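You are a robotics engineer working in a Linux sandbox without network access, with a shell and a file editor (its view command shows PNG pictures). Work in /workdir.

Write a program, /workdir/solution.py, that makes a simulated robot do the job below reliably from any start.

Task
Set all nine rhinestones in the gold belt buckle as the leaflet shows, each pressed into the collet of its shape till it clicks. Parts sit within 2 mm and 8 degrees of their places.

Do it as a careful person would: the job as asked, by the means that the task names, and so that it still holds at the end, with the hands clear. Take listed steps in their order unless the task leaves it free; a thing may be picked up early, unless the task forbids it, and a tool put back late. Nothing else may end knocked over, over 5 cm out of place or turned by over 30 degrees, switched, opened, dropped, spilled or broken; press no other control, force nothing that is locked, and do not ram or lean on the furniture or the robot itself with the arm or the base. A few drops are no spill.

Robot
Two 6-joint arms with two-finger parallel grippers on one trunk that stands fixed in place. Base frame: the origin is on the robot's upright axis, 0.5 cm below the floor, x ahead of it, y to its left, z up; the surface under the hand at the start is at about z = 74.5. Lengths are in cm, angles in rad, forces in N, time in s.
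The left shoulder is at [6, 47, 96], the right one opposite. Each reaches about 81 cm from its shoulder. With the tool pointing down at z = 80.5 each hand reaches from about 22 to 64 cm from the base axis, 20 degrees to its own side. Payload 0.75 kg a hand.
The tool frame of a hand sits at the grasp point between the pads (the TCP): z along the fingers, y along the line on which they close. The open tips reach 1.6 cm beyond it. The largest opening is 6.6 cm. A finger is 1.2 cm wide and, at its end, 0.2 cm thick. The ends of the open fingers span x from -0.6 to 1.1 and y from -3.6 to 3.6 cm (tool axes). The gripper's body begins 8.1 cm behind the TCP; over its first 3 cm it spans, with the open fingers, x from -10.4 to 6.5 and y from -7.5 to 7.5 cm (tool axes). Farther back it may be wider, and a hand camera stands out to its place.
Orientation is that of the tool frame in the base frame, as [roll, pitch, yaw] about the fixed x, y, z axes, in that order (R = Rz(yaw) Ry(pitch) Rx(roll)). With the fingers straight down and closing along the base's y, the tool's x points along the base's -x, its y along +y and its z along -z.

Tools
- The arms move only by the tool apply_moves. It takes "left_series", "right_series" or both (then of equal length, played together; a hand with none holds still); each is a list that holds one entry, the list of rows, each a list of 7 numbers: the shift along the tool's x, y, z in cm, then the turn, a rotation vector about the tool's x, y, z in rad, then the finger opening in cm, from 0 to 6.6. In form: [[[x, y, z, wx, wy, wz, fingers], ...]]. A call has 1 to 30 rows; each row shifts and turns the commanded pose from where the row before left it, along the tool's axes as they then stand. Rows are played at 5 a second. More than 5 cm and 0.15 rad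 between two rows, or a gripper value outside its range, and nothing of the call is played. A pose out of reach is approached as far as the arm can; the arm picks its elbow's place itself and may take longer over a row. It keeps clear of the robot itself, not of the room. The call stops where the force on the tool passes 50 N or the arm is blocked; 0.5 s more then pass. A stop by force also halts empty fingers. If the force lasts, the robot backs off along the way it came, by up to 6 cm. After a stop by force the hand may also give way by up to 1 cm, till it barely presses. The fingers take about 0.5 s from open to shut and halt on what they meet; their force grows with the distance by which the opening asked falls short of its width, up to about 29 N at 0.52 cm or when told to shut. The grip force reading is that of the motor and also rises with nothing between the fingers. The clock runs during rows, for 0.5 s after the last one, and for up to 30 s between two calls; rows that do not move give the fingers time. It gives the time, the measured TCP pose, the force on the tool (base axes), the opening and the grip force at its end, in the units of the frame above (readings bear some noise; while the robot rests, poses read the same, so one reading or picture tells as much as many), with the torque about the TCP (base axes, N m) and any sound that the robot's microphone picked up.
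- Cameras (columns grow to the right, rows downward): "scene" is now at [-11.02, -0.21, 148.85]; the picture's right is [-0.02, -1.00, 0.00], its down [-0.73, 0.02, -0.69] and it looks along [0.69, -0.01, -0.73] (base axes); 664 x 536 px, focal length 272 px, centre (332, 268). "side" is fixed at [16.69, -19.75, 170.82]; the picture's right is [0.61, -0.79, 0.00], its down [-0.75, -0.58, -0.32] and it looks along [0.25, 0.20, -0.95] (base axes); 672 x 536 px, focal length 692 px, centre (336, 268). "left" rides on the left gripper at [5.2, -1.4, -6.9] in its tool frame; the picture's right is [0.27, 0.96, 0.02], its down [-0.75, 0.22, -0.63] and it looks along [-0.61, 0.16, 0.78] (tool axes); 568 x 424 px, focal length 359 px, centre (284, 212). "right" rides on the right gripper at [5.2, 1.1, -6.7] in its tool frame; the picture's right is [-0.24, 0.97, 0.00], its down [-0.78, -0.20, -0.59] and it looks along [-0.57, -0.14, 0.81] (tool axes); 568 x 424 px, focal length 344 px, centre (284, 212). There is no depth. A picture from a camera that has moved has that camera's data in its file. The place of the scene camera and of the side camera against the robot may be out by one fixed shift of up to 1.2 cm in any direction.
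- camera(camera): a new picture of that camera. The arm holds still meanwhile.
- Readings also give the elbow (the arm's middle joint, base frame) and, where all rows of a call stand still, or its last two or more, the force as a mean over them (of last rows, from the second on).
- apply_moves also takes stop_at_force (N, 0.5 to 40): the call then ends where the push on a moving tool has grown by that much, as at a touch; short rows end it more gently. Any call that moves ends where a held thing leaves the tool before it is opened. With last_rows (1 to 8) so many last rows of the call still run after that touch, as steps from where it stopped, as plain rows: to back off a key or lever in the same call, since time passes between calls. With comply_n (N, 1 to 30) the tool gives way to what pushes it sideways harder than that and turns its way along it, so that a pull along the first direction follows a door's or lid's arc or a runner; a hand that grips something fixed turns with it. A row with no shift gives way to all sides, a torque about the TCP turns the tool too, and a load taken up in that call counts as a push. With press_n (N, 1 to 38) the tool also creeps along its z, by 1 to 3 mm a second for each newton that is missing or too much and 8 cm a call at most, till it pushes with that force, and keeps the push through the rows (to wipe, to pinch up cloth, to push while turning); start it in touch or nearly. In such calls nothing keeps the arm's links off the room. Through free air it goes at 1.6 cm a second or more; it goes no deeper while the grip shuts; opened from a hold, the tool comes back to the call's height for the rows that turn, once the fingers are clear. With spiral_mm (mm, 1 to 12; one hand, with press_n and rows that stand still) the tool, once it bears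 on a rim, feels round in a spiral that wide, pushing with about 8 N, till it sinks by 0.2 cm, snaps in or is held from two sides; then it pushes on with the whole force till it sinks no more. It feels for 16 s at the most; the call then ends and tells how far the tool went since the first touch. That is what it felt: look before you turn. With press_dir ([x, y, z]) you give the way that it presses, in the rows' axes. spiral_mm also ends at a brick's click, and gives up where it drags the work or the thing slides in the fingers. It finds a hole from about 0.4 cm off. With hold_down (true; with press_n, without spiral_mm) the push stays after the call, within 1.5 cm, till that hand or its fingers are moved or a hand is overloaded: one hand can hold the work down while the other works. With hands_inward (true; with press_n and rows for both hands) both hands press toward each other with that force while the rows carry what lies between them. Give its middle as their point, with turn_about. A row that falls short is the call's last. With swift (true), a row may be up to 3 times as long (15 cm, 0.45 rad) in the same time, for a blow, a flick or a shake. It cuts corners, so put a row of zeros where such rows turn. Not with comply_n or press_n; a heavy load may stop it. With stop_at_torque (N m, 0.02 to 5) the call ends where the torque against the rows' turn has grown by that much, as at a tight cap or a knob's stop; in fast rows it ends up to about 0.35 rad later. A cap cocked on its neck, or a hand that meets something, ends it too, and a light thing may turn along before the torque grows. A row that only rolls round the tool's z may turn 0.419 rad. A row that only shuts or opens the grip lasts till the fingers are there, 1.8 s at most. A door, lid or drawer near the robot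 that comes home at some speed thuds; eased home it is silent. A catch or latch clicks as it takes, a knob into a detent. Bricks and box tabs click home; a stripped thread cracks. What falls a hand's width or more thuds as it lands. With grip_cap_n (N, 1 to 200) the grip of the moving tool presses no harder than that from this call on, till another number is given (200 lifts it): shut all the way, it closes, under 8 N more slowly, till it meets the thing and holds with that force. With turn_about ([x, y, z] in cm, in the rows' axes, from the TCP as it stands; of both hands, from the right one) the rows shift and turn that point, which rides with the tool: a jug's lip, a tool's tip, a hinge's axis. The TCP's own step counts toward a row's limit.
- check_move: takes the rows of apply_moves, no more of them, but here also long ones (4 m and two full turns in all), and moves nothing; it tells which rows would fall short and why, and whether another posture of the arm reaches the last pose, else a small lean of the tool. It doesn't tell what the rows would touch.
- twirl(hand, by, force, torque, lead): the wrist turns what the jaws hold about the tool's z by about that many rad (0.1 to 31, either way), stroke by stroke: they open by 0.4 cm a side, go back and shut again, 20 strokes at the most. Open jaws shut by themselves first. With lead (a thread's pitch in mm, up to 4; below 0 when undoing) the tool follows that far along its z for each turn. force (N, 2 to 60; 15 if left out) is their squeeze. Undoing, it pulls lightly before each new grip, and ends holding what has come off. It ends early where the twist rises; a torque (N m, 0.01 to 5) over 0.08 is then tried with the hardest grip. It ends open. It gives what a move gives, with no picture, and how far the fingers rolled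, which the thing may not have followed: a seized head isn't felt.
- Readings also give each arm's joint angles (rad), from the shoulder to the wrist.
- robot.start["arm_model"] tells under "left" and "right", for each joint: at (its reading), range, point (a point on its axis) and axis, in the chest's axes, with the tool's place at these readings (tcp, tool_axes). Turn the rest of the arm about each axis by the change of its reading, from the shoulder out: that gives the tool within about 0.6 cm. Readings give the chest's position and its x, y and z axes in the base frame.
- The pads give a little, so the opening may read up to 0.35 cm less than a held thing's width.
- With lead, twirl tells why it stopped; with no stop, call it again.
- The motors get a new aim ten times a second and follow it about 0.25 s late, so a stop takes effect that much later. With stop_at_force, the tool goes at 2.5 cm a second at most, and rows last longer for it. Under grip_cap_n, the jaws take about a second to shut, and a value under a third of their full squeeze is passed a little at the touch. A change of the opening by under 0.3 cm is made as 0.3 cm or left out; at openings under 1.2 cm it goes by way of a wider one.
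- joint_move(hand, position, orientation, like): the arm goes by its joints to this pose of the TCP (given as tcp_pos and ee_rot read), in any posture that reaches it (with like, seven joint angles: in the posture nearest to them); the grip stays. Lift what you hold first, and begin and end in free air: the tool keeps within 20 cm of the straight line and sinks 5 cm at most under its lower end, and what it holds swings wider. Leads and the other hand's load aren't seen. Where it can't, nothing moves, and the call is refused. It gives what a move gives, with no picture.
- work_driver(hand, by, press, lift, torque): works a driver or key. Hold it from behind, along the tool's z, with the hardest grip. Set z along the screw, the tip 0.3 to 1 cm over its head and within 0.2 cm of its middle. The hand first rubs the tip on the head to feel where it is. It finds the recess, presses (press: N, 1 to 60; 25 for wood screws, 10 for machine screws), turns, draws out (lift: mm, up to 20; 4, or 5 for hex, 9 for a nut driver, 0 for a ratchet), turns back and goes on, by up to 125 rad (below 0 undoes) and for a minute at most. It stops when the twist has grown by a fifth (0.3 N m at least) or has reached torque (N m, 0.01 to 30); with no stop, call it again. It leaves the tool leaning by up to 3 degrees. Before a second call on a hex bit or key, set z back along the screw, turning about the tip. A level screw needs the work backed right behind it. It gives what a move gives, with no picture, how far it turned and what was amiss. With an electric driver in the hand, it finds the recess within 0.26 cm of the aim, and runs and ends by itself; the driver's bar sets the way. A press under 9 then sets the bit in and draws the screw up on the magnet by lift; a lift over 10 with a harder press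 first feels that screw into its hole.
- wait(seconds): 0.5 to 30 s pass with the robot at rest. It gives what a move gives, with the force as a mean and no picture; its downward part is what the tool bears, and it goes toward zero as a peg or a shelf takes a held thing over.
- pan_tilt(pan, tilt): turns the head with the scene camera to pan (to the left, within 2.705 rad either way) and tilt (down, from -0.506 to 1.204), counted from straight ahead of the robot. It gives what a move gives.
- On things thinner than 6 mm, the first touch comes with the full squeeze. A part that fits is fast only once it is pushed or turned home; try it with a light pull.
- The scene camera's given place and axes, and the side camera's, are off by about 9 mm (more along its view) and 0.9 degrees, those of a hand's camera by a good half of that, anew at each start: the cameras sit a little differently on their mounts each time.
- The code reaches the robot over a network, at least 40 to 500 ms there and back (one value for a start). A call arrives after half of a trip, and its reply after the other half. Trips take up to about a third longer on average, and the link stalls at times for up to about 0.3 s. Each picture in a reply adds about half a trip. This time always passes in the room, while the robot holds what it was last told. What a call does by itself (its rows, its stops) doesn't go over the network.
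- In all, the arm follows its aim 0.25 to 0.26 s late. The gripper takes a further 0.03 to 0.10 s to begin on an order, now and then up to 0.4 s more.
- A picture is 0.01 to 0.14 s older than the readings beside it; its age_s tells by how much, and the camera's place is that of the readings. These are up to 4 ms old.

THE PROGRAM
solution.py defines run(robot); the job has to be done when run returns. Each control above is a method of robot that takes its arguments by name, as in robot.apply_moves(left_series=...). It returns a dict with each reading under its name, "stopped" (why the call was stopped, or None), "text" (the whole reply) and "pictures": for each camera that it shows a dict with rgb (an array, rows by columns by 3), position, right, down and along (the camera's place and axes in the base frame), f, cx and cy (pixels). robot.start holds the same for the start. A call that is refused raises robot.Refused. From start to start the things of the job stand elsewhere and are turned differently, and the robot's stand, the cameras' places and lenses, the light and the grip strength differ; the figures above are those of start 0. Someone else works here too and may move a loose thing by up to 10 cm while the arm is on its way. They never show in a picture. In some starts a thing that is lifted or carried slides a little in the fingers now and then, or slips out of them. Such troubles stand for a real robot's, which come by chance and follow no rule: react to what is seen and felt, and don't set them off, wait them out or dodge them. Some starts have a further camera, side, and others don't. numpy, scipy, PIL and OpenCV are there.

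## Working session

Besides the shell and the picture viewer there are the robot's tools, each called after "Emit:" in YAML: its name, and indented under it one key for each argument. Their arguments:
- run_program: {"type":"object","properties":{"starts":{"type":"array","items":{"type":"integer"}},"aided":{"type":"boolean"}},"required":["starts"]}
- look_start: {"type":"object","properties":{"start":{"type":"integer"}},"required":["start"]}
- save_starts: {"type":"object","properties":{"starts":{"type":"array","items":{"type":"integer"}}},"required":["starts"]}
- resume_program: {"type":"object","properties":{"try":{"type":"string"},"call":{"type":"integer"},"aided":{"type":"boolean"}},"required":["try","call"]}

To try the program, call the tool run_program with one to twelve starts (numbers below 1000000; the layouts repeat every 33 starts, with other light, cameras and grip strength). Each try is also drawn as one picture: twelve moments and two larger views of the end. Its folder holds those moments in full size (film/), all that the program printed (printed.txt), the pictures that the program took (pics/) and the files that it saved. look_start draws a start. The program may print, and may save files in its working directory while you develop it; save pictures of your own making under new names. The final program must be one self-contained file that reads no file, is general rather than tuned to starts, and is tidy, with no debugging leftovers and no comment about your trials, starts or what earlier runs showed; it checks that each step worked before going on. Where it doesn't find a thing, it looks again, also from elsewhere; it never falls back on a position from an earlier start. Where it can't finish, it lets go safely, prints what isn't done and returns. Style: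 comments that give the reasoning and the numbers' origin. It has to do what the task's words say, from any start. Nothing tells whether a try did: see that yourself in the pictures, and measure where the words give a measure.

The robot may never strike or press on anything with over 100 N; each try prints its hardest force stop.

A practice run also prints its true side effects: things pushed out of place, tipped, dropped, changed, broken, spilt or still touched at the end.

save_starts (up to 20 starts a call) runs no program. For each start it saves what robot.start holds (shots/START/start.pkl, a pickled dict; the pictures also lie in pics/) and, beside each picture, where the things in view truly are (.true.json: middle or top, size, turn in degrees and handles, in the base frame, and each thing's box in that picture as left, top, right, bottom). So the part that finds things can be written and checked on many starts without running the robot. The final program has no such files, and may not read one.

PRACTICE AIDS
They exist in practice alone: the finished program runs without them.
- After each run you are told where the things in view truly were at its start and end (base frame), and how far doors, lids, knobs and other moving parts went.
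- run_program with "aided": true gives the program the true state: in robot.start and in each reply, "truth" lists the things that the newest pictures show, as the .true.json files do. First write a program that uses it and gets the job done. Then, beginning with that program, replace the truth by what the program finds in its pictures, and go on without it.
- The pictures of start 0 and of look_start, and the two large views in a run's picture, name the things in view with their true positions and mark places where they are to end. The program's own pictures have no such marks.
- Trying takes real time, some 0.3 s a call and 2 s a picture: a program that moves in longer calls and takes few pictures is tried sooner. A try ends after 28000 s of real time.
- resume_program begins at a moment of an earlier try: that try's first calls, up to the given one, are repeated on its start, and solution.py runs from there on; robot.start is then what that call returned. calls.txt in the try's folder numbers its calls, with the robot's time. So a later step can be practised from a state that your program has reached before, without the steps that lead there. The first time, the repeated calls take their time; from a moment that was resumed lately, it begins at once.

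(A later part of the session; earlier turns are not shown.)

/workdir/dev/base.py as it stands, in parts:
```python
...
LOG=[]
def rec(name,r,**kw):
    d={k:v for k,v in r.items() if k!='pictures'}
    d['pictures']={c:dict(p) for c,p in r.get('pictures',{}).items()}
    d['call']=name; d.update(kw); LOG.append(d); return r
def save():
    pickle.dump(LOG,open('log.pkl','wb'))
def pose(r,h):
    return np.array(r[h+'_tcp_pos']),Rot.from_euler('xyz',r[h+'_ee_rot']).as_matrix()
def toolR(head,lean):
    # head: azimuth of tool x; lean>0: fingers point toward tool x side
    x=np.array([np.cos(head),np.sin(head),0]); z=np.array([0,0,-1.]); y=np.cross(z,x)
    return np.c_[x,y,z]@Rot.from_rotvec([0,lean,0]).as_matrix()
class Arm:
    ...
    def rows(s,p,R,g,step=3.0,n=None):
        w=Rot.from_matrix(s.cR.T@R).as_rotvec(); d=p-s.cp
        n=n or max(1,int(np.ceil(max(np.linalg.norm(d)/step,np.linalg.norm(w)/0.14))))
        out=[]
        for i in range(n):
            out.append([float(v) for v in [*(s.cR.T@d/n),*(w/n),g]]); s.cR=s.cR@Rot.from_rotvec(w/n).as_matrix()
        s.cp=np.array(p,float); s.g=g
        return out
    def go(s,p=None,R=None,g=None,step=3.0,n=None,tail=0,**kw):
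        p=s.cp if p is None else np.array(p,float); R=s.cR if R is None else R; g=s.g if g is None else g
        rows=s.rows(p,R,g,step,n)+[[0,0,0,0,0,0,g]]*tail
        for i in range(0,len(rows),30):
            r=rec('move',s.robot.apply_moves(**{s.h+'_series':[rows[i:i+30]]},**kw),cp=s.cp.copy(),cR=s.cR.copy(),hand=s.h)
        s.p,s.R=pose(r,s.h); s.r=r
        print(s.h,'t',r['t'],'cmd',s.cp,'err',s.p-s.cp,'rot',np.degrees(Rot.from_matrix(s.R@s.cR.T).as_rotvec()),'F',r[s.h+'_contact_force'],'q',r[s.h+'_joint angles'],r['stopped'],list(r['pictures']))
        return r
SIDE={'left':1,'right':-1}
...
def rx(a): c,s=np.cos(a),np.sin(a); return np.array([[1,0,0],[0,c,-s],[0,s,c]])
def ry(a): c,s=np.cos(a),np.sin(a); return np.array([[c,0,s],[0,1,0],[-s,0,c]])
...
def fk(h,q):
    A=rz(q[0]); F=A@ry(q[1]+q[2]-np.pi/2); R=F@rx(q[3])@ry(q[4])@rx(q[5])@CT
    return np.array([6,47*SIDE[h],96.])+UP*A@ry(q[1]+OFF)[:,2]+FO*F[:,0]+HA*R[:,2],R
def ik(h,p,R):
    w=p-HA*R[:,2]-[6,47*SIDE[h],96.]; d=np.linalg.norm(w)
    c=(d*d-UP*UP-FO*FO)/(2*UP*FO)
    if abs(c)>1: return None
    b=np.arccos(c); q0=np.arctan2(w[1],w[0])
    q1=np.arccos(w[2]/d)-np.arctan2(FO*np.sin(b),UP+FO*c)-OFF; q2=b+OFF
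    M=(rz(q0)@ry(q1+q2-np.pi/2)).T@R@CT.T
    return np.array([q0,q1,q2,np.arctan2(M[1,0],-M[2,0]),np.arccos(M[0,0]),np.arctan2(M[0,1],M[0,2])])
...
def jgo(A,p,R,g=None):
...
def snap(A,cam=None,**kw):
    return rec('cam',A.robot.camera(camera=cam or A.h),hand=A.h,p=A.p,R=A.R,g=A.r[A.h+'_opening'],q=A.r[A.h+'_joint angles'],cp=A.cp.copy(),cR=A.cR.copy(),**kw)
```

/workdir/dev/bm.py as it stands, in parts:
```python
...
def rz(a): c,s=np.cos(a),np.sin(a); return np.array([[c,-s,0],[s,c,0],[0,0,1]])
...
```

View /workdir/dev/m.png

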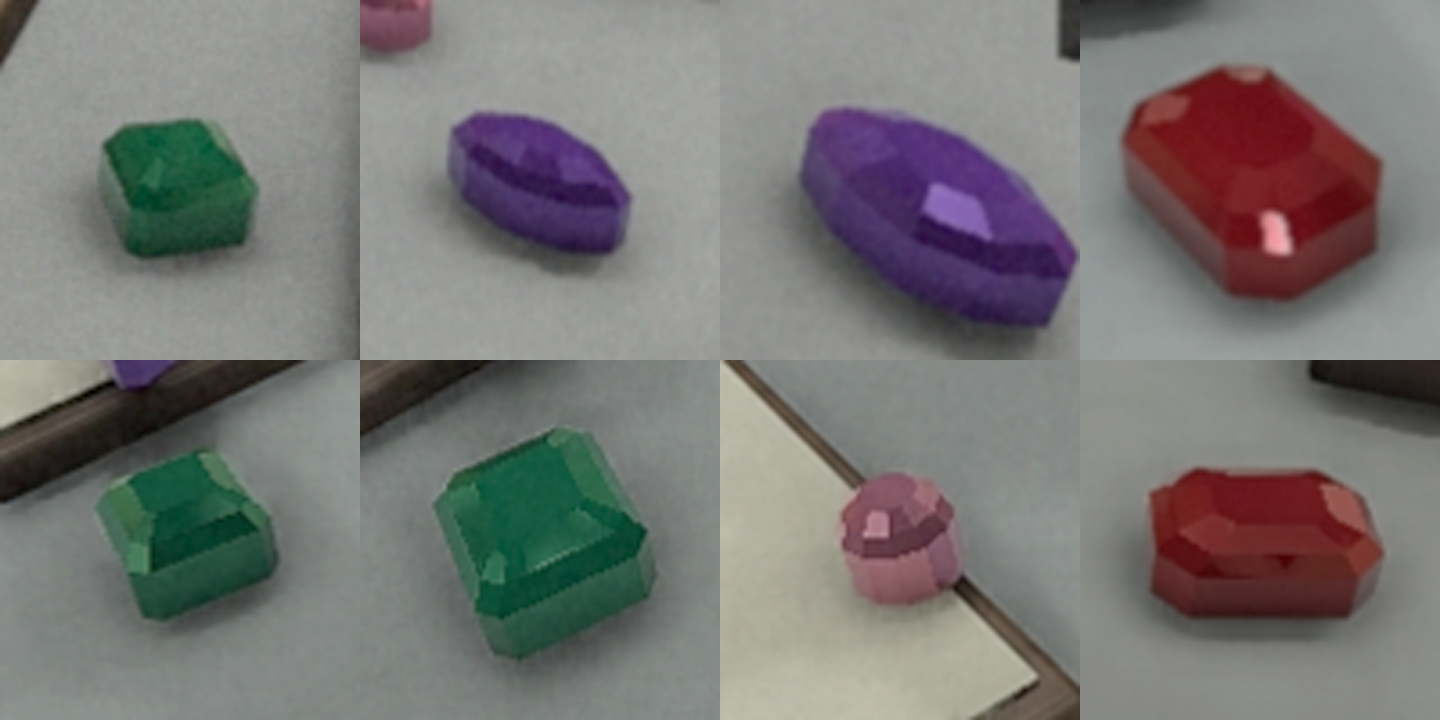

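```bash
cd /workdir; cat > dev/a4.py <<'E'
import sys; sys.path.insert(0,'dev')
from bm import *
exec(open('dev/base.py').read())
W=pickle.load(open('dev/views2.pkl','rb'))
for run in ('005_start6','005_start9'):
  for h in SIDE:
    D=[]
    for w in W:
        if w[0]!=run or w[1]['hand']!=h: continue
        r=w[1];p=r['pictures'][h]; C=Rot.from_matrix(np.array([p['right'],p['down'],p['along']]).T).as_matrix(); b=w[5]
        D.append(dict(q=ik(h,r['p'],r['R']),mR=r['R'].T@C,mt=r['R'].T@(p['position']-r['p']),R=w[2],t=w[3],s=w[4]))
    mR=Rot.from_matrix([d['mR'] for d in D]).mean().as_matrix(); mt=np.mean([d['mt'] for d in D],0)
    def res(x,full=False):
        o=[]
        for d in D:
            q=d['q']; P0,R0=fk(h,q)
            out=rz(q[0])[:,0]; wr=(P0-20*R0[:,2]-[6,47*SIDE[h],96])@out
            F=rz(q[0])@ry(q[1]+q[2]-np.pi/2); g=np.cross(R0[:,2],[0,0,-1])
            dq=x[:6]+np.r_[0,x[17]*(wr-55)/55,x[18]*(F[:,0]@out-1),x[19]*g@F[:,0],x[20]*g@(F@rx(q[3]))[:,1],0]
            P,R=fk(h,q+dq); C=R@Rot.from_rotvec(x[9:12]).as_matrix()@mR; c=P+R@(mt+x[6:9])
            B=rz(np.radians(b['yaw'])+x[15]); 
            o.append(np.r_[c+C@d['t']*d['s']*(1+x[16])-b['centre']-x[12:15],10*Rot.from_matrix(C@d['R']@B.T).as_rotvec()])
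        if full: return np.array(o)
        return np.r_[np.ravel(o)/.05,x/sig]
    print(run,h,len(D),'mount',mt,'raw mean',res(np.zeros(21),True).mean(0),'sd',res(np.zeros(21),True).std(0))
    for sag in (1e-5,.05):
        sig=np.r_[[.04]*6,[.4]*3,[.01]*3,.04,.04,.05,.006,.05,[sag]*4]
        z=least_squares(res,np.zeros(21),loss='soft_l1',x_scale=sig); x=z.x
        print('  dq',np.degrees(x[:6]).round(1),'mt',x[6:9],'mr',np.degrees(x[9:12]).round(1),'b',x[12:16],'s',x[16].round(3),x[17:],'\n     rms',res(x,True).std(0))
    if run=='005_start6' and h=='left': print(np.c_[res(x,True),[d['q'] for d in D]].round(2))
E
python3 dev/a4.py
```

```text
005_start6 left 17 mount [ 4.807 -1.537 -6.736] raw mean [-0.219  0.566  0.865  0.35  -0.138  0.145] sd [0.237 0.191 0.322 0.067 0.122 0.07 ]
  dq [ 0.4 -0.3  0.3 -1.8 -1.1  1.4] mt [0.188 0.038 0.649] mr [ 0.6 -0.   0.1] b [ 0.054 -0.219  0.001  0.003] s 0.033 [ 0.  0.  0. -0.] 
     rms [0.024 0.023 0.02  0.013 0.018 0.013]
  dq [ 0.4 -0.4  0.6 -1.8 -1.1  1.2] mt [0.219 0.028 0.573] mr [ 0.6 -0.1  0.1] b [ 0.042 -0.104  0.01   0.006] s 0.034 [-0.001  0.008  0.    -0.007] 
     rms [0.023 0.021 0.021 0.014 0.022 0.012]
[[-0.    0.04 -0.01  0.01 -0.03  0.   -1.15  0.77  1.24  0.54  0.83 -1.86]
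 [-0.01  0.    0.01  0.02 -0.01  0.   -1.01  0.74  1.19  0.1   0.94 -1.64]
 [-0.01 -0.01  0.02  0.03 -0.01  0.01 -1.    0.91  0.97  0.15  0.96 -1.57]
 [-0.02 -0.02  0.02  0.02 -0.01 -0.02 -1.    0.86  0.96  0.21  1.29 -0.84]
 [ 0.   -0.02  0.01  0.03 -0.01 -0.   -0.92  1.02  0.57  0.    1.46 -0.68]
 [ 0.05 -0.05  0.03  0.03  0.02 -0.   -0.72  1.1   0.6  -0.38  1.33 -0.52]
 [ 0.   -0.    0.01  0.01 -0.01  0.01 -0.86  0.85  1.17 -0.25  0.73 -0.45]
 [ 0.02  0.   -0.02  0.02 -0.04 -0.01 -1.11  0.95  0.71  0.41  1.59 -0.26]
 [-0.03  0.02  0.01  0.01 -0.   -0.   -1.05  0.84  1.    0.39  1.19 -0.26]
 [-0.02  0.01 -0.04  0.01 -0.01 -0.   -1.06  0.95  0.78  0.43  1.5   0.1 ]
 [-0.01  0.01 -0.02  0.01  0.   -0.01 -0.85  0.75  1.11  0.09  1.15  0.22]
 [ 0.02 -0.02  0.02 -0.    0.01 -0.01 -0.8   0.75  1.3  -0.29  0.68  0.3 ]
 [-0.01  0.02  0.01 -0.    0.01 -0.   -0.76  0.59  1.51 -0.26  0.68  0.5 ]
 [-0.    0.01 -0.01  0.01  0.04  0.01 -0.74  0.69  1.16 -0.13  1.11  0.84]
 [ 0.06 -0.03 -0.04 -0.01 -0.01  0.04 -0.74  0.99  0.63 -0.04  1.51  0.98]
 [ 0.01 -0.   -0.01  0.03  0.03  0.01 -0.9   0.96  0.85  0.28  1.23  1.22]
 [ 0.03 -0.03  0.01  0.05  0.04  0.01 -0.93  1.05  0.67  0.29  1.28  1.47]]
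005_start6 right 18 mount [ 4.35   1.319 -6.477] raw mean [-0.007  0.91   0.18   0.202 -0.353 -0.356] sd [0.336 0.31  0.331 0.197 0.111 0.13 ]
  dq [-1.1  0.1 -0.3  1.6  2.2 -3.7] mt [ 0.581 -0.109 -0.606] mr [-0.  -0.  -0.1] b [-0.324 -0.216 -0.023 -0.003] s 0.035 [-0. -0. -0.  0.] 
     rms [0.04  0.021 0.018 0.021 0.023 0.016]
  dq [-1.1  0.3 -0.6  1.5  2.3 -3.7] mt [ 0.587 -0.116 -0.653] mr [-0.  -0.  -0.1] b [-0.247 -0.152 -0.033 -0.004] s 0.037 [ 0.007 -0.023 -0.002 -0.006] 
     rms [0.032 0.021 0.02  0.024 0.027 0.019]
005_start9 left 14 mount [ 4.98  -1.436 -6.812] raw mean [-0.061 -0.015  0.298  0.186 -0.115 -0.506] sd [0.181 0.248 0.141 0.099 0.085 0.025]
  dq [ 0.2 -0.1  0.1 -0.9 -0.4 -2.2] mt [-0.008 -0.136 -0.238] mr [-0.1  0.4 -0.1] b [ 0.071 -0.047 -0.006 -0.003] s 0.029 [ 0.  0.  0. -0.] 
     rms [0.026 0.026 0.022 0.013 0.034 0.02 ]
  dq [ 0.2 -0.2  0.3 -0.9 -0.4 -2.1] mt [ 0.006 -0.129 -0.242] mr [-0.2  0.4 -0.1] b [ 0.024 -0.018  0.003 -0.004] s 0.031 [ 0.002  0.007  0.006 -0.   ] 
     rms [0.022 0.022 0.025 0.014 0.031 0.019]
005_start9 right 19 mount [ 5.121  1.535 -6.378] raw mean [-0.278 -0.285  0.465 -0.511 -0.42   0.362] sd [0.311 0.413 0.574 0.115 0.074 0.106]
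  dq [-1.1 -0.3  0.3  4.3 -1.1 -0.3] mt [0.077 0.082 0.249] mr [ 0.7 -0.3 -0. ] b [0.037 0.478 0.007 0.002] s 0.036 [ 0.  0.  0. -0.] 
     rms [0.02  0.028 0.017 0.013 0.019 0.018]
  dq [-1.2 -0.4  0.6  4.3 -1.1 -0.2] mt [0.098 0.079 0.178] mr [ 0.6 -0.4 -0. ] b [0.035 0.341 0.02  0.001] s 0.036 [-0.009  0.024 -0.002 -0.009] 
     rms [0.018 0.026 0.013 0.013 0.022 0.019]
```

```bash
cd /workdir; sed -i "s/^        print(s.h,'t',r\['t'\].*$/        if r['stopped']: print('STOP',r['stopped'])/" dev/base.py; cat > dev/e3.py <<'E'
def run(robot):
    try: main(robot)
    finally: save()
def play(A,qs,tag):
    rows=[]
    for q in qs: rows+=A.rows(*fk(A.h,q),A.g,step=4.9)
    r=A.robot.apply_moves(**{A.h+'_series':[rows]}); q=ik(A.h,*pose(r,A.h))
    LOG.append(dict(tag=tag,h=A.h,qc=np.array(qs[-1]),q=q,F=r[A.h+'_contact_force'],t=r['t'])); return q
def main(robot):
    rng=np.random.default_rng(1)
    arms={h:Arm(robot,h) for h in SIDE}
    for h,A in arms.items(): A.go([30,42*SIDE[h],105])
    A=arms['left']; p=np.array([45,2,84.]); R=toolR(-np.pi/2,.35); jgo(A,p,R); q0=ik('left',p,R)
    for k in list(range(0,30))+list(range(30,-30,-1))+list(range(-30,20)): play(A,[q0+k*.001],'ramp')
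    W=np.array([.010,.018,.015,.016,.015,.016])
    for n in (6,12,24):
      for amp in (1,1.5):
        for i in range(12):
            q=q0+rng.normal(0,.008,6)
            play(A,[q+W*amp*(-1)**k*(1-k/n) for k in range(n+1)],f'dither{n}_{amp}')
    sg=np.array([1,1,-1,1,1,1])
    for n in (1,3,8):
        for i in range(12):
            q=q0+rng.normal(0,.008,6)
            play(A,[q-sg*.04]*2+[q-sg*.04*(1-(k+1)/n) for k in range(n)],f'run{n}'); play(A,[q],f'run{n}_later')
E
cat dev/base.py dev/e3.py > solution.py
```

```text
(no output)
```

Emit:
run_program:
  starts: [6]
  aided: true

```text
start 6: the program crashed; ended at 429 s after 214 calls; force stops 0; side effects: none; picture: runs/006_start6/film.png
truly, at the start (base frame, cm): oblong red rhinestone middle [38.9, -11.8, 74.1], turned 120.0 degrees; square green rhinestone middle [39.6, -1.1, 74.1], turned -134.0 degrees; square green rhinestone middle [46.0, 24.7, 74.1], turned 33.0 degrees; pointed purple rhinestone middle [35.5, -6.2, 74.1], turned -13.0 degrees; pointed purple rhinestone middle [34.0, 3.6, 74.1], turned -20.0 degrees; round pink rhinestone middle [58.8, -8.9, 74.1], turned 1.0 degrees; round pink rhinestone middle [50.3, -16.7, 75.0], turned 101.0 degrees; round pink rhinestone middle [37.7, 6.8, 74.1], turned 9.0 degrees; round pink rhinestone middle [57.1, 6.3, 74.1], turned -98.0 degrees; stone board middle [46.5, 16.7, 73.9], turned -87.0 degrees; gold belt buckle middle [48.8, -1.3, 76.2], turned -84.0 degrees; stone board middle [50.0, -21.6, 73.9], turned -85.0 degrees; leaflet middle [71.3, 4.5, 86.4], turned -78.0 degrees; red barrel bead middle [46.2, -36.6, 75.5], turned -34.0 degrees; gold spacer bead middle [43.5, -40.6, 74.8], turned -34.0 degrees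; faceted pink bead middle [40.9, -44.5, 75.2], turned -34.0 degrees
truly, at the end (base frame, cm): oblong red rhinestone middle [38.9, -11.8, 74.1], turned 120.0 degrees; square green rhinestone middle [39.6, -1.1, 74.1], turned -134.0 degrees; square green rhinestone middle [46.0, 24.7, 74.1], turned 33.0 degrees; pointed purple rhinestone middle [35.5, -6.2, 74.1], turned -13.0 degrees; pointed purple rhinestone middle [34.0, 3.6, 74.1], turned -20.0 degrees; round pink rhinestone middle [58.8, -8.9, 74.1], turned 1.0 degrees; round pink rhinestone middle [50.3, -16.7, 75.0], turned 101.0 degrees; round pink rhinestone middle [37.7, 6.8, 74.1], turned 9.0 degrees; round pink rhinestone middle [57.1, 6.3, 74.1], turned -98.0 degrees; gold belt buckle middle [48.8, -1.3, 76.2], turned -84.0 degrees; stone board middle [46.5, 16.7, 73.9], turned -87.0 degrees; leaflet middle [71.3, 4.5, 86.4], turned -78.0 degrees; stone board middle [50.0, -21.6, 73.9], turned -85.0 degrees; faceted pink bead middle [40.9, -44.5, 75.2], turned -34.0 degrees; gold spacer bead middle [43.5, -40.6, 74.8], turned -34.0 degrees; round cream bead middle [45.0, -47.3, 75.1], turned -34.0 degrees
Traceback (most recent call last):
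  File "solution.py", line 68, in run
    try: main(robot)
         ~~~~^^^^^^^
  File "solution.py", line 86, in main
    play(A,[q+W*amp*(-1)**k*(1-k/n) for k in range(n+1)],f'dither{n}_{amp}')
    ~~~~^^^^^^^^^^^^^^^^^^^^^^^^^^^^^^^^^^^^^^^^^^^^^^^^^^^^^^^^^^^^^^^^^^^^
  File "solution.py", line 73, in play
    r=A.robot.apply_moves(**{A.h+'_series':[rows]}); q=ik(A.h,*pose(r,A.h))
Refused: the rows must be a list of 1 to 30 entries
```

```bash
cd /workdir; python3 -c "import matplotlib" ; cat > dev/a5.py <<'E'
import sys,glob
exec(open('dev/base.py').read())
L=pickle.load(open(sorted(glob.glob('runs/*/log.pkl'))[-1],'rb'))
for tag in dict.fromkeys(r['tag'] for r in L):
    e=np.array([r['qc']-r['q'] for r in L if r['tag']==tag])*1000
    d=np.array([fk(r['h'],r['qc'])[0]-fk(r['h'],r['q'])[0] for r in L if r['tag']==tag])*10
    print(f'{tag:14s}',e.mean(0).round(1),e.std(0).round(1),'mm',d.std(0).round(2))
q=np.array([r['q'] for r in L if r['tag']=='ramp']);qc=np.array([r['qc'] for r in L if r['tag']=='ramp'])
im=np.full((800,1200,3),255,np.uint8)
for j in range(6):
    o=np.array([200+400*(j%3),200+400*(j//3)]); P=np.c_[qc[:,j]-qc[0,j],-(q[:,j]-qc[0,j])]*5500+o
    cv2.line(im,o+[-165,165],o+[165,-165],(200,200,200)); cv2.polylines(im,[P.astype(np.int32)],False,(0,0,200),1,cv2.LINE_AA)
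cv2.imwrite('dev/m.png',im)
E
python3 dev/a5.py
```

```text
Traceback (most recent call last):
  File "<string>", line 1, in <module>
    import matplotlib
ModuleNotFoundError: No module named 'matplotlib'
Traceback (most recent call last):
  File "/workdir/dev/a5.py", line 4, in <module>
    for tag in dict.fromkeys(r['tag'] for r in L):
               ~~~~~~~~~~~~~^^^^^^^^^^^^^^^^^^^^^
  File "/workdir/dev/a5.py", line 4, in <genexpr>
    for tag in dict.fromkeys(r['tag'] for r in L):
                             ~^^^^^^^
KeyError: 'tag'
```

View /workdir/dev/m.png

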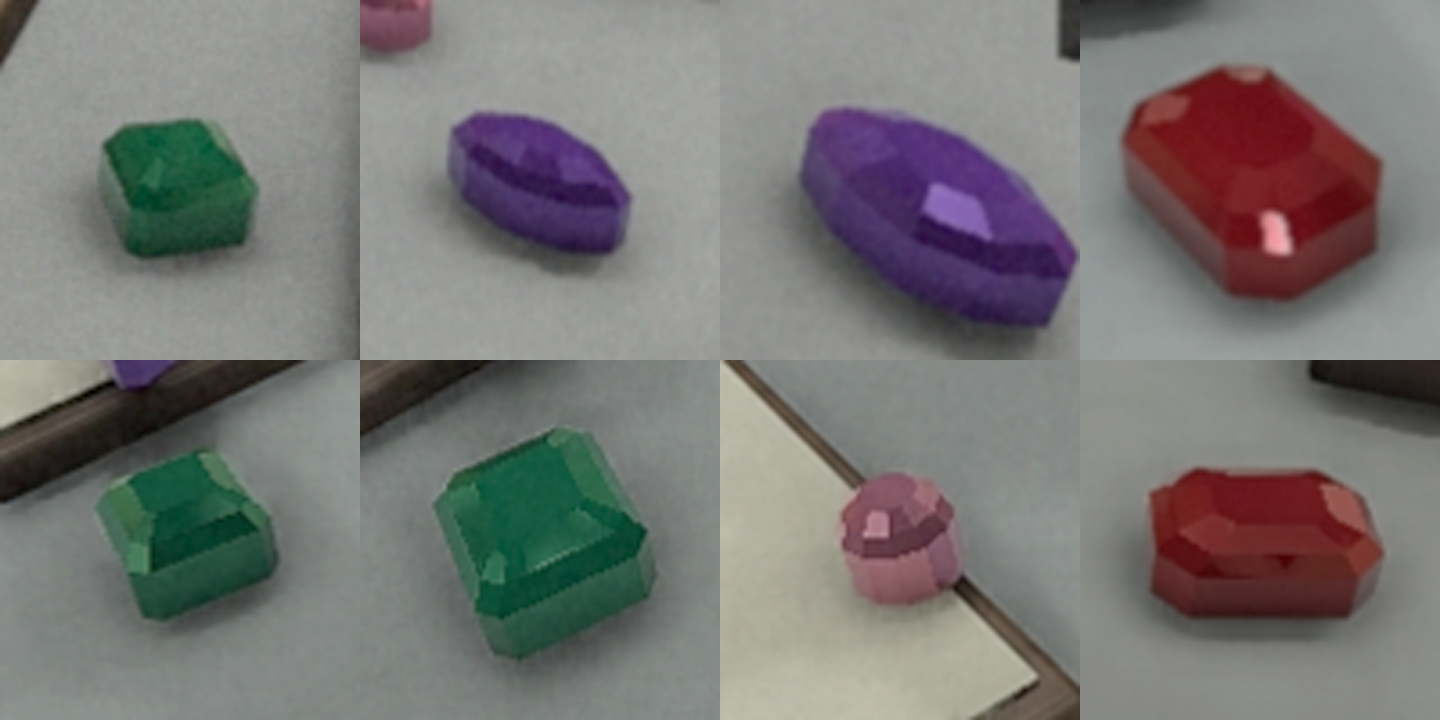

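```bash
cd /workdir; rm dev/m.png; sed -i "s/^for tag in dict/L=[r for r in L if 'tag' in r]\nfor tag in dict/" dev/a5.py; python3 dev/a5.py
```

```text
ramp           [-0.5 -9.6  7.3 -1.7 -6.3  0.6] [ 5.8 13.   3.5  3.8  4.6  3.5] mm [1.53 4.19 8.34]
dither6_1      [ -2.4 -10.5   3.2  -0.9  -4.1   1.7] [1.8 5.  2.5 2.6 3.2 2.3] mm [0.94 0.96 2.98]
dither6_1.5    [ -1.6 -13.9  10.3  -0.9  -6.9   2.6] [1.3 3.  6.1 1.9 4.5 2.1] mm [1.03 1.14 2.68]
dither12_1     [-2.4 -8.2  3.7 -1.6 -5.6  1.6] [2.1 3.9 4.1 2.8 5.3 1.8] mm [1.48 1.05 2.91]
dither12_1.5   [-2.3 -8.5  3.2 -1.6 -2.9  3.3] [1.7 2.6 5.1 1.8 4.6 2.9] mm [1.21 1.16 1.96]
dither24_1     [ -1.9 -11.5   3.9  -2.9  -2.7   3.9] [2.8 5.1 3.1 1.7 5.3 2. ] mm [1.67 1.06 3.07]
dither24_1.5   [ -2.  -11.6   5.2  -2.9  -3.1   2.6] [1.5 2.3 2.2 2.  3.6 2.1] mm [1.04 0.74 1.68]
```

View /workdir/dev/m.png

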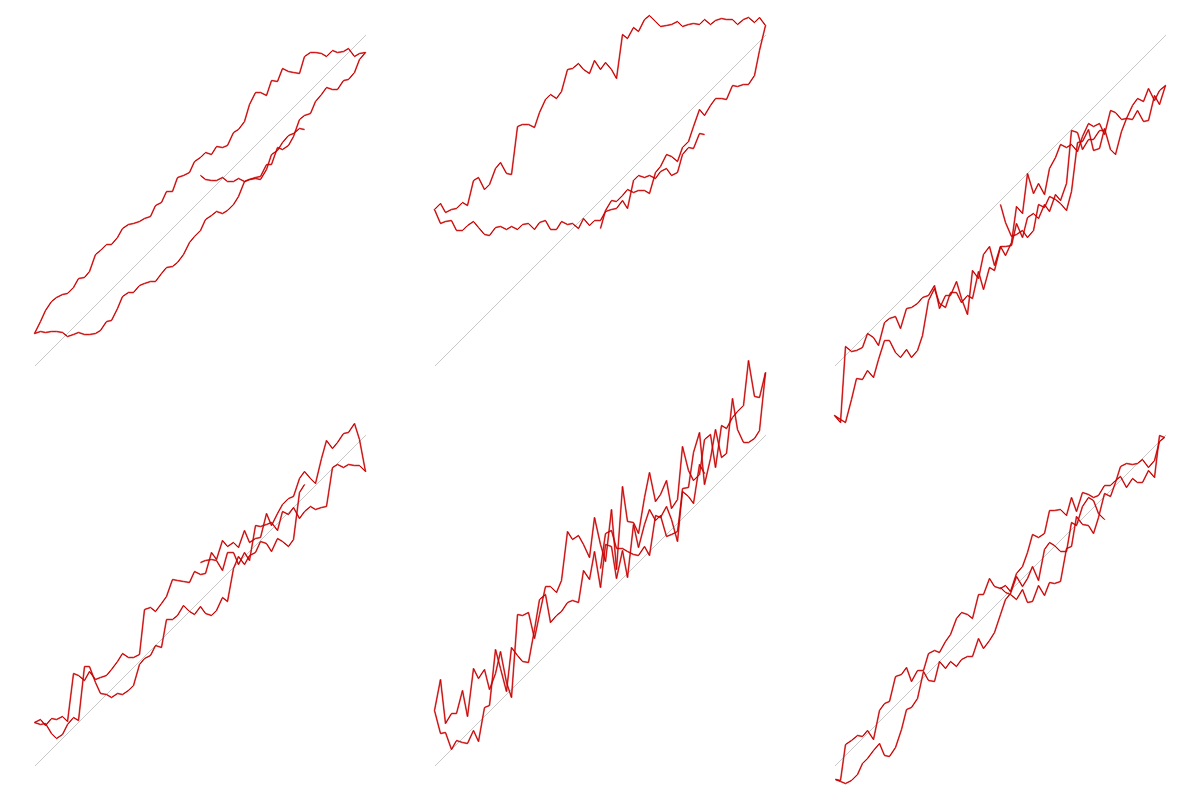

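```bash
cd /workdir; cat > dev/e3.py <<'E'
def run(robot):
    try: main(robot)
    finally: save()
def play(A,qs,tag):
    rows=[]
    for q in qs: rows+=A.rows(*fk(A.h,q),A.g,step=4.9)
    r=A.robot.apply_moves(**{A.h+'_series':[rows]}); q=ik(A.h,*pose(r,A.h)); A.r=r; A.p,A.R=pose(r,A.h)
    LOG.append(dict(tag=tag,h=A.h,qc=np.array(qs[-1]),q=q,p=A.p,j=r[A.h+'_joint angles'],F=r[A.h+'_contact_force'],t=r['t'])); return q
def main(robot):
    rec('start',robot.start)
    rng=np.random.default_rng(1)
    arms={h:Arm(robot,h) for h in SIDE}
    for h,A in arms.items(): A.go([30,42*SIDE[h],105])
    A=arms['left']; p=np.array([47,0,84.]); R=toolR(-np.pi/3,.35); jgo(A,p,R); q0=ik('left',p,R)
    for i in range(4):
        q=q0+rng.normal(0,.01,6)
        for k in range(8): play(A,[q],'rest'); snap(A,tag='buckle')
    sg=np.array([1,1,-1,1,1,1])
    for n in (1,3,8):
        for i in range(12):
            q=q0+rng.normal(0,.008,6)
            play(A,[q-sg*.03]*2+[q-sg*.03*(1-(k+1)/n) for k in range(n)],f'run{n}'); play(A,[q],f'run{n}_later')
    for n in (3,8,20):
        for i in range(12):
            pp=p+[*rng.normal(0,.15,2),0]
            play(A,[ik('left',pp+np.array([.8,.8,2.5])*min(1,1-(k+1)/n),R) for k in range(-3,n)],f'down{n}')
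E
cat dev/base.py dev/e3.py > solution.py
```

```text
(no output)
```

Emit:
run_program:
  starts: [6]
  aided: true

```text
start 6: the program ran to its end; ended at 292 s after 176 calls; force stops 0; side effects: none; picture: runs/007_start6/film.png
truly, at the start (base frame, cm): oblong red rhinestone middle [38.9, -11.8, 74.1], turned 120.0 degrees; square green rhinestone middle [39.6, -1.1, 74.1], turned -134.0 degrees; square green rhinestone middle [46.0, 24.7, 74.1], turned 33.0 degrees; pointed purple rhinestone middle [35.5, -6.2, 74.1], turned -13.0 degrees; pointed purple rhinestone middle [34.0, 3.6, 74.1], turned -20.0 degrees; round pink rhinestone middle [58.8, -8.9, 74.1], turned 1.0 degrees; round pink rhinestone middle [50.3, -16.7, 75.0], turned 101.0 degrees; round pink rhinestone middle [37.7, 6.8, 74.1], turned 9.0 degrees; round pink rhinestone middle [57.1, 6.3, 74.1], turned -98.0 degrees; stone board middle [46.5, 16.7, 73.9], turned -87.0 degrees; gold belt buckle middle [48.8, -1.3, 76.2], turned -84.0 degrees; stone board middle [50.0, -21.6, 73.9], turned -85.0 degrees; leaflet middle [71.3, 4.5, 86.4], turned -78.0 degrees; red barrel bead middle [46.2, -36.6, 75.5], turned -34.0 degrees; gold spacer bead middle [43.5, -40.6, 74.8], turned -34.0 degrees; faceted pink bead middle [40.9, -44.5, 75.2], turned -34.0 degrees
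truly, at the end (base frame, cm): oblong red rhinestone middle [38.9, -11.8, 74.1], turned 120.0 degrees; square green rhinestone middle [39.6, -1.1, 74.1], turned -134.0 degrees; square green rhinestone middle [46.0, 24.7, 74.1], turned 33.0 degrees; pointed purple rhinestone middle [35.5, -6.2, 74.1], turned -13.0 degrees; pointed purple rhinestone middle [34.0, 3.6, 74.1], turned -20.0 degrees; round pink rhinestone middle [58.8, -8.9, 74.1], turned 1.0 degrees; round pink rhinestone middle [50.3, -16.7, 75.0], turned 101.0 degrees; round pink rhinestone middle [37.7, 6.8, 74.1], turned 9.0 degrees; round pink rhinestone middle [57.1, 6.3, 74.1], turned -98.0 degrees; gold belt buckle middle [48.8, -1.3, 76.2], turned -84.0 degrees; stone board middle [46.5, 16.7, 73.9], turned -87.0 degrees; leaflet middle [71.3, 4.5, 86.4], turned -78.0 degrees; stone board middle [50.0, -21.6, 73.9], turned -85.0 degrees; faceted pink bead middle [40.9, -44.5, 75.2], turned -34.0 degrees; gold spacer bead middle [43.5, -40.6, 74.8], turned -34.0 degrees; round cream bead middle [45.0, -47.3, 75.1], turned -34.0 degrees
```

```bash
cd /workdir; cat > dev/a5.py <<'E'
import sys,glob
exec(open('dev/base.py').read())
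L=pickle.load(open(sorted(glob.glob('runs/*/log.pkl'))[-1],'rb'))
P=[r for r in L if r.get('tag')=='buckle']
L=[r for r in L if 'qc' in r]
for tag in dict.fromkeys(r['tag'] for r in L):
    e=np.array([r['qc']-r['q'] for r in L if r['tag']==tag])*1000
    d=np.array([fk(r['h'],r['qc'])[0]-fk(r['h'],r['q'])[0] for r in L if r['tag']==tag])*10
    print(f'{tag:14s}',e.mean(0).round(1),e.std(0).round(1),'mm',d.std(0).round(2))
for k,r in enumerate(L[:24]):
    g=P[k]['pictures']['left']['rgb'][:200,150:400,0].astype(np.float32)
    if k%8==0: g0=g
    print(r['t'],r['p'],r['j'],np.round(cv2.phaseCorrelate(g0,g)[0],1))
E
python3 dev/a5.py
```

```text
rest           [ -4.8  -4.9  10.8  -4.6 -11.3   1.9] [2.5 4.3 1.4 3.8 4.6 3.4] mm [0.39 1.35 2.42]
run1           [ 2.1  4.4 -9.1  1.3 -0.8  5.4] [1.7 3.6 6.2 1.7 6.  3.5] mm [0.87 0.83 1.43]
run1_later     [ 1.1  3.7 -7.1  0.3 -2.8  4. ] [1.5 3.1 5.5 2.5 5.9 3.6] mm [0.83 0.7  1.2 ]
run3           [ 3.4  6.1 -8.2  0.1 -1.4  4.4] [1.  5.1 9.8 2.3 6.6 2.7] mm [0.61 0.89 0.64]
run3_later     [ 3.4  5.7 -7.  -0.4 -2.6  4.4] [1.1 4.7 8.7 2.  6.2 2.5] mm [0.58 0.83 0.55]
run8           [ 4.5  2.3 -4.4 -1.1 -3.6  5.3] [1.6 2.3 5.  2.3 4.1 3.4] mm [0.63 0.64 1.21]
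run8_later     [ 4.6  2.1 -4.1 -2.  -2.4  5.7] [1.7 2.4 5.1 2.6 3.1 3.5] mm [0.92 0.79 1.2 ]
down3          [ -7.5  -1.7  23.6  -3.4 -12.3  -3.3] [0.8 3.1 5.3 0.3 2.1 0.8] mm [0.69 0.45 0.66]
down8          [ -5.2 -15.6  43.2  -5.  -17.    0.7] [2.6 7.2 9.9 1.8 4.  3.7] mm [0.55 1.64 1.42]
down20         [-13.7 -17.4  50.5  -2.8 -23.6  -7.9] [6.2 3.9 2.6 2.2 3.4 7.2] mm [2.28 2.76 1.95]
19.6 [46.99  0.35 83.63] [0.826, 0.876, 0.0, 0.969, 0.093, 0.976, 2.882] [0. 0.]
20.9 [47.01  0.32 83.64] [0.826, 0.876, 0.0, 0.969, 0.094, 0.974, 2.882] [-0.   0.1]
22.3 [47.01  0.32 83.64] [0.826, 0.876, 0.0, 0.969, 0.094, 0.974, 2.882] [-0.  0.]
23.6 [47.01  0.32 83.64] [0.826, 0.876, 0.0, 0.969, 0.094, 0.974, 2.882] [-0.   0.1]
25.0 [47.01  0.32 83.64] [0.826, 0.876, 0.0, 0.969, 0.094, 0.974, 2.882] [-0.   0.1]
26.3 [47.01  0.32 83.64] [0.826, 0.876, 0.0, 0.969, 0.094, 0.974, 2.882] [-0.   0.1]
27.7 [47.01  0.32 83.64] [0.826, 0.876, 0.0, 0.969, 0.094, 0.974, 2.882] [-0.  0.]
29.0 [47.01  0.32 83.64] [0.826, 0.876, 0.0, 0.969, 0.094, 0.974, 2.882] [-0.  0.]
30.4 [46.96  0.25 83.65] [0.827, 0.876, 0.0, 0.969, 0.086, 0.972, 2.882] [0. 0.]
31.7 [46.93  0.22 83.65] [0.829, 0.876, 0.0, 0.969, 0.086, 0.972, 2.882] [-0.  0.]
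33.1 [46.93  0.22 83.65] [0.829, 0.876, 0.0, 0.969, 0.086, 0.972, 2.882] [-0.  0.]
34.5 [46.93  0.22 83.65] [0.829, 0.876, 0.0, 0.969, 0.086, 0.972, 2.882] [-0.   0.1]
35.9 [46.93  0.22 83.65] [0.829, 0.876, 0.0, 0.969, 0.086, 0.972, 2.882] [-0.  0.]
37.2 [46.93  0.22 83.65] [0.829, 0.876, 0.0, 0.969, 0.086, 0.972, 2.882] [-0.1  0.1]
38.5 [46.93  0.22 83.65] [0.829, 0.876, 0.0, 0.969, 0.086, 0.972, 2.882] [-0.   0.1]
39.8 [46.93  0.22 83.65] [0.829, 0.876, 0.0, 0.969, 0.086, 0.972, 2.882] [-0.   0.1]
41.2 [47.07  0.11 83.9 ] [0.829, 0.876, 0.0, 0.962, 0.086, 0.972, 2.883] [0. 0.]
42.5 [47.09  0.08 83.97] [0.829, 0.876, 0.0, 0.96, 0.086, 0.974, 2.883] [-0.   0.1]
43.9 [47.09  0.08 83.97] [0.829, 0.876, 0.0, 0.96, 0.086, 0.974, 2.883] [-0.  0.]
45.2 [47.09  0.08 83.97] [0.829, 0.876, 0.0, 0.96, 0.086, 0.974, 2.883] [-0.   0.1]
46.6 [47.09  0.08 83.97] [0.829, 0.876, 0.0, 0.96, 0.086, 0.974, 2.883] [-0.   0.1]
48.0 [47.09  0.08 83.97] [0.829, 0.876, 0.0, 0.96, 0.086, 0.974, 2.883] [-0.   0.1]
49.3 [47.09  0.08 83.97] [0.829, 0.876, 0.0, 0.96, 0.086, 0.974, 2.883] [-0.   0.1]
50.6 [47.09  0.08 83.97] [0.829, 0.876, 0.0, 0.96, 0.086, 0.974, 2.883] [-0.   0.1]
```

```bash
cd /workdir; python3 - <<'E'
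exec(open('dev/base.py').read())
L=pickle.load(open('runs/007_start6/log.pkl','rb'))
L=[r for r in L if 'qc' in r]
t=0
for r in L[32:]:
    if 'later' not in r['tag']: print(r['tag'],round(r['t']-t,1),((r['qc']-r['q'])*1000).round(0).astype(int),(r['p']-fk('left',r['qc'])[0]).round(2),r['F'])
    t=r['t']
E
```

```text
run1 63.1 [ 2 -2  3  1 -9  3] [-0.19 -0.02 -0.06] [-3.5, 6.3, 0.5]
run1 1.4 [  1   4 -10   4   5   4] [-0.19 -0.   -0.09] [-0.4, 1.4, 0.0]
run1 1.4 [  0   2 -12   0   7   4] [-0.12  0.12 -0.24] [-4.3, 4.9, -0.9]
run1 1.6 [  1   7 -20   3   9   1] [-0.26  0.15 -0.21] [-5.2, 4.8, 1.1]
run1 1.3 [ 2  4 -5  3 -6  4] [-0.28  0.02  0.06] [-5.5, 5.4, 0.7]
run1 1.4 [ 3  1 -6  1 -7  5] [-0.36  0.06 -0.22] [-4.1, 4.7, 0.3]
run1 1.3 [  4  10 -12   0  -1   9] [-0.34 -0.01  0.18] [-4.6, 5.1, 0.8]
run1 1.4 [  5   8 -11   2  -3   8] [-0.43 -0.05  0.11] [-4.7, 5.9, -0.5]
run1 1.4 [  2   9 -16  -3   6  10] [-0.22  0.12  0.01] [-3.7, 4.6, 0.4]
run1 1.5 [ -1   6 -14   3   1   0] [-0.15  0.23 -0.1 ] [-3.5, 4.1, -0.8]
run1 1.3 [ 3  4 -2  0 -8 11] [-0.26 -0.02  0.11] [-5.8, 5.9, 0.2]
run1 1.5 [ 3 -1 -5  1 -3  5] [-0.28  0.01 -0.23] [-4.8, 5.7, 0.2]
run3 1.8 [ 5  1  0 -3 -6  7] [-0.28 -0.11  0.03] [-4.6, 5.8, 0.2]
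run3 1.8 [  2   0   2   4 -10   6] [-0.24 -0.05  0.06] [-5.0, 4.7, 1.1]
run3 1.8 [ 3  4 -2  2 -6  1] [-0.25 -0.07  0.14] [-4.5, 5.3, 0.8]
run3 1.8 [ 3  2  0  2 -7  3] [-0.24 -0.06  0.08] [-5.2, 6.0, 0.5]
run3 1.8 [  3  -4  11   0 -12   7] [-0.12 -0.14  0.08] [-5.1, 4.7, 0.4]
run3 1.8 [  5  10 -15  -2   8   7] [-0.3  -0.08  0.14] [-3.9, 5.1, 0.4]
run3 1.8 [  5   8 -14  -3   3   4] [-0.36  0.   -0.01] [-3.8, 4.8, -0.7]
run3 1.8 [  3  11 -14   2  -1   2] [-0.34  0.05  0.17] [-5.5, 4.9, 0.0]
run3 1.8 [  3   9 -12  -2  -2   3] [-0.31  0.07  0.12] [-5.5, 5.8, -0.8]
run3 1.7 [  3   7 -13   1   5   0] [-0.27  0.   -0.02] [-3.9, 3.9, -0.3]
run3 1.7 [  3  12 -18   1   5   4] [-0.32  0.03  0.16] [-5.4, 4.2, 0.2]
run3 1.8 [  2  13 -23  -2   7   9] [-0.32  0.2   0.  ] [-4.4, 5.3, 1.1]
run8 2.8 [ 7  0  0 -4 -7  9] [-0.36 -0.12 -0.04] [-4.8, 5.1, 0.3]
run8 2.8 [  2   8 -13   3   3  -1] [-0.25  0.04  0.09] [-5.1, 5.0, 0.5]
run8 2.8 [ 7  2 -7 -3 -1  9] [-0.41 -0.1  -0.12] [-4.6, 4.6, 0.1]
run8 2.8 [  4   2 -11   2   2   2] [-0.37 -0.   -0.25] [-4.7, 4.2, 0.4]
run8 2.7 [ 3  2 -1  0 -6  6] [-0.24 -0.08  0.07] [-5.2, 4.9, 0.0]
run8 2.7 [ 7  3 -1 -2 -7  9] [-0.38 -0.18  0.1 ] [-3.6, 5.8, -0.4]
run8 2.8 [ 4  2 -4  0 -2  4] [-0.27 -0.08  0.  ] [-4.6, 5.0, 0.6]
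run8 2.8 [ 5  3 -9 -3 -1  6] [-0.38 -0.02 -0.16] [-4.9, 4.6, 0.4]
run8 2.9 [ 5  2  1 -4 -8  8] [-0.25 -0.08  0.11] [-4.3, 5.4, 0.7]
run8 2.7 [ 2  0 -7  1  0  1] [-0.22  0.04 -0.23] [-4.6, 4.4, -0.5]
run8 2.8 [ 5  3 -4 -2 -5  3] [-0.31 -0.04 -0.02] [-4.9, 5.0, -0.2]
run8 2.7 [  4  -2   4  -2 -11   7] [-0.28 -0.07 -0.04] [-5.0, 5.3, 0.4]
down3 2.0 [ -7   0  17  -4 -10  -3] [0.56 0.15 0.53] [-0.2, -0.2, 1.7]
down3 2.0 [ -6   2  19  -4 -11  -2] [0.55 0.07 0.73] [1.8, -0.4, 1.7]
down3 1.9 [ -8   3  17  -3 -10  -4] [0.59 0.13 0.71] [1.2, -0.7, 1.8]
down3 2.0 [ -8   0  23  -3 -14  -4] [0.65 0.09 0.76] [0.3, -0.1, 0.4]
down3 1.9 [ -7   1  19  -4 -10  -2] [0.56 0.06 0.68] [0.4, -0.4, 0.5]
down3 2.0 [ -8  -3  26  -3 -13  -3] [0.66 0.04 0.63] [0.7, -0.5, 1.7]
down3 2.0 [ -7  -2  24  -4 -12  -2] [0.6  0.03 0.66] [2.1, -0.4, 1.1]
down3 2.0 [ -7  -2  24  -4 -12  -2] [0.61 0.03 0.65] [1.6, -0.7, 1.1]
down3 1.9 [ -8  -1  21  -3 -10  -4] [0.65 0.11 0.63] [0.9, 0.2, 1.1]
down3 2.0 [ -8  -7  34  -3 -17  -4] [0.75 0.01 0.65] [1.4, 0.0, 1.3]
down3 2.0 [ -9  -5  26  -3 -12  -5] [0.71 0.09 0.53] [1.4, -0.5, 0.6]
down3 1.9 [ -8  -7  33  -3 -15  -4] [ 0.75 -0.01  0.64] [1.0, -0.1, 1.8]
down8 3.0 [-10  -4  28  -2 -12  -6] [0.77 0.07 0.63] [1.3, -0.4, 0.1]
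down8 3.0 [ -9 -12  40  -3 -17  -4] [ 0.83 -0.05  0.56] [1.2, -0.9, 1.4]
down8 2.9 [ -8  -5  27  -3 -11  -4] [0.7  0.01 0.61] [1.0, -1.3, 1.3]
down8 3.0 [ -7 -11  38  -3 -16  -3] [ 0.75 -0.1   0.55] [0.4, 0.0, 1.4]
down8 3.0 [ -5 -11  38  -6 -14   1] [ 0.73 -0.19  0.56] [1.3, -0.5, 1.3]
down8 3.0 [ -5 -13  37  -5 -13   2] [ 0.69 -0.16  0.43] [1.8, -0.7, 1.0]
down8 3.0 [ -6 -18  50  -5 -20   2] [ 0.8  -0.25  0.52] [1.9, -0.5, 1.9]
down8 2.9 [ -4 -16  44  -5 -17   1] [ 0.69 -0.28  0.45] [0.7, -0.4, 1.6]
down8 3.0 [ -4 -24  55  -7 -24   4] [ 0.71 -0.31  0.32] [-0.4, -0.3, 1.7]
down8 3.0 [ -2 -28  58  -7 -23   5] [ 0.7  -0.41  0.18] [0.6, -0.9, 1.6]
down8 3.0 [ -2 -23  51  -6 -18   4] [ 0.64 -0.42  0.23] [0.4, 0.7, 1.3]
down8 2.9 [ -1 -22  53  -7 -19   5] [ 0.65 -0.44  0.37] [0.8, -0.9, 2.1]
down20 5.4 [ -4 -25  54  -6 -18   3] [ 0.81 -0.35  0.25] [1.6, -2.1, 1.0]
down20 5.4 [ -4 -22  51  -6 -17   3] [ 0.79 -0.32  0.31] [0.7, -0.3, 0.3]
down20 5.3 [ -7 -20  53  -5 -21   0] [ 0.88 -0.25  0.5 ] [0.2, -0.8, 2.1]
down20 5.4 [-10 -19  53  -4 -22  -3] [ 1.   -0.1   0.52] [1.0, -0.6, 2.5]
down20 5.4 [-12 -19  46  -4 -24  -5] [0.95 0.09 0.3 ] [-1.9, 2.4, 0.7]
down20 5.4 [-14 -17  50  -1 -24 -10] [1.1  0.11 0.59] [1.7, -1.9, 2.1]
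down20 5.4 [-16 -20  51  -2 -25  -9] [1.19 0.19 0.42] [1.4, -0.8, 1.4]
down20 5.3 [-15 -16  55  -2 -28 -10] [1.19 0.1  0.76] [0.7, 1.0, 1.0]
down20 5.4 [-18 -13  50  -2 -25 -13] [1.31 0.25 0.78] [0.6, -0.2, 1.7]
down20 5.4 [-19 -14  50  -1 -26 -14] [1.34 0.32 0.77] [2.0, -2.0, 1.4]
down20 5.3 [-21 -13  49   0 -27 -17] [1.39 0.42 0.72] [1.6, -1.0, 1.1]
down20 5.4 [-24 -11  46   0 -26 -20] [1.51 0.54 0.78] [1.7, -1.5, 0.8]
```

```bash
cd /workdir; tail -2 runs/007_start6/calls.txt | cut -c1-400; python3 - <<'E'
exec(open('dev/base.py').read())
R=toolR(-np.pi/3,.35)
for n in (3,8,20):
    d=R.T@np.array([-.8,-.8,-2.5])/n
    print(n,d,[R@(d.round(k)-d)*n for k in (2,3)])
E
```

```text
175 286.3 s apply_moves
176 291.7 s apply_moves
3 [-0.194  0.364  0.816] [array([ 0.019, -0.007, -0.006]), array([0.001, 0.001, 0.001])]
8 [-0.073  0.137  0.306] [array([-0.008, -0.041, -0.022]), array([-0.004,  0.   ,  0.   ])]
20 [-0.029  0.055  0.122] [array([0.064, 0.075, 0.04 ]), array([-0.007, -0.003,  0.009])]
```

```bash
cd /workdir; python3 - <<'E'
s=open('dev/base.py').read()
a=s.index("        out=[]\n"); b=s.index("        return out")
s=s[:a]+'''        out=[]; p0,R0=s.cp.copy(),s.cR.copy()
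        for i in range(n):
            k=(i+1)/n; sh=(s.cR.T@(p0+k*d-s.cp)).round(2); tu=Rot.from_matrix(s.cR.T@R0@Rot.from_rotvec(w*k).as_matrix()).as_rotvec().round(3)
            out.append([float(v) for v in [*sh,*tu,g]]); s.cp=s.cp+s.cR@sh; s.cR=s.cR@Rot.from_rotvec(tu).as_matrix()
        s.g=g
'''+s[b:]
open('dev/base.py','w').write(s)
s=open('dev/e3.py').read()
s=s[:s.index("    for i in range(4):")]+'''    for js in ([0,2,5],[1,3,4]):
        e=np.zeros(6); e[js]=1
        for k in list(range(0,25))+list(range(25,-30,-1))+list(range(-30,15)): play(A,[q0+e*k*.001]*3,f'ramp{js[0]}')
    sg=np.array([1,1,-1,1,1,1])
    for n in (1,3,8):
        for i in range(12):
            q=q0+rng.normal(0,.008,6)
            play(A,[q-sg*.03]*2+[q-sg*.03*(1-(k+1)/n) for k in range(n)]+[q]*2,f'run{n}')
    for v in ([.8,.8,2.5],[0,0,2.5]):
      for n in (3,8):
        for i in range(12):
            pp=p+[*rng.normal(0,.15,2),0]
            play(A,[ik('left',pp+np.array(v)*np.clip(1-(k+1)/n,0,1),R) for k in range(-3,n+2)],f'down{n}_{v[0]}')
    W=np.array([.010,.018,.015,.016,.015,.016])
    for n in (8,16):
        for i in range(12):
            q=q0+rng.normal(0,.008,6)
            play(A,[q+W*1.3*(-1)**k*(1-k/n) for k in range(n+1)]+[q],f'dither{n}')
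'''
s=s.replace("-np.pi/3","-np.pi/2").replace("[47,0,84.]","[45,2,84.]")
open('dev/e3.py','w').write(s)
E
cat dev/base.py dev/e3.py > solution.py
cat > dev/a5.py <<'E'
import sys,glob
exec(open('dev/base.py').read())
L=pickle.load(open(sorted(glob.glob('runs/*/log.pkl'))[-1],'rb'))
L=[r for r in L if 'qc' in r]
for tag in dict.fromkeys(r['tag'] for r in L):
    e=np.array([r['qc']-r['q'] for r in L if r['tag']==tag])*1000
    d=np.array([fk(r['h'],r['qc'])[0]-fk(r['h'],r['q'])[0] for r in L if r['tag']==tag])*10
    print(f'{tag:14s}',e.mean(0).round(1),e.std(0).round(1),'mm',d.std(0).round(2))
im=np.full((600,900,3),255,np.uint8)
for j in range(6):
    tag='ramp0' if j in (0,2,5) else 'ramp1'
    q=np.array([r['q'] for r in L if r['tag']==tag]);qc=np.array([r['qc'] for r in L if r['tag']==tag])
    o=np.array([150+300*(j%3),150+300*(j//3)]); P=np.c_[qc[:,j]-qc[0,j],-(q[:,j]-qc[0,j])]*4500+o
    cv2.line(im,o+[-135,135],o+[135,-135],(200,200,200)); cv2.polylines(im,[P.astype(np.int32)],False,(0,0,200),1,cv2.LINE_AA)
cv2.imwrite('dev/m.png',im)
E
```

```text
(no output)
```

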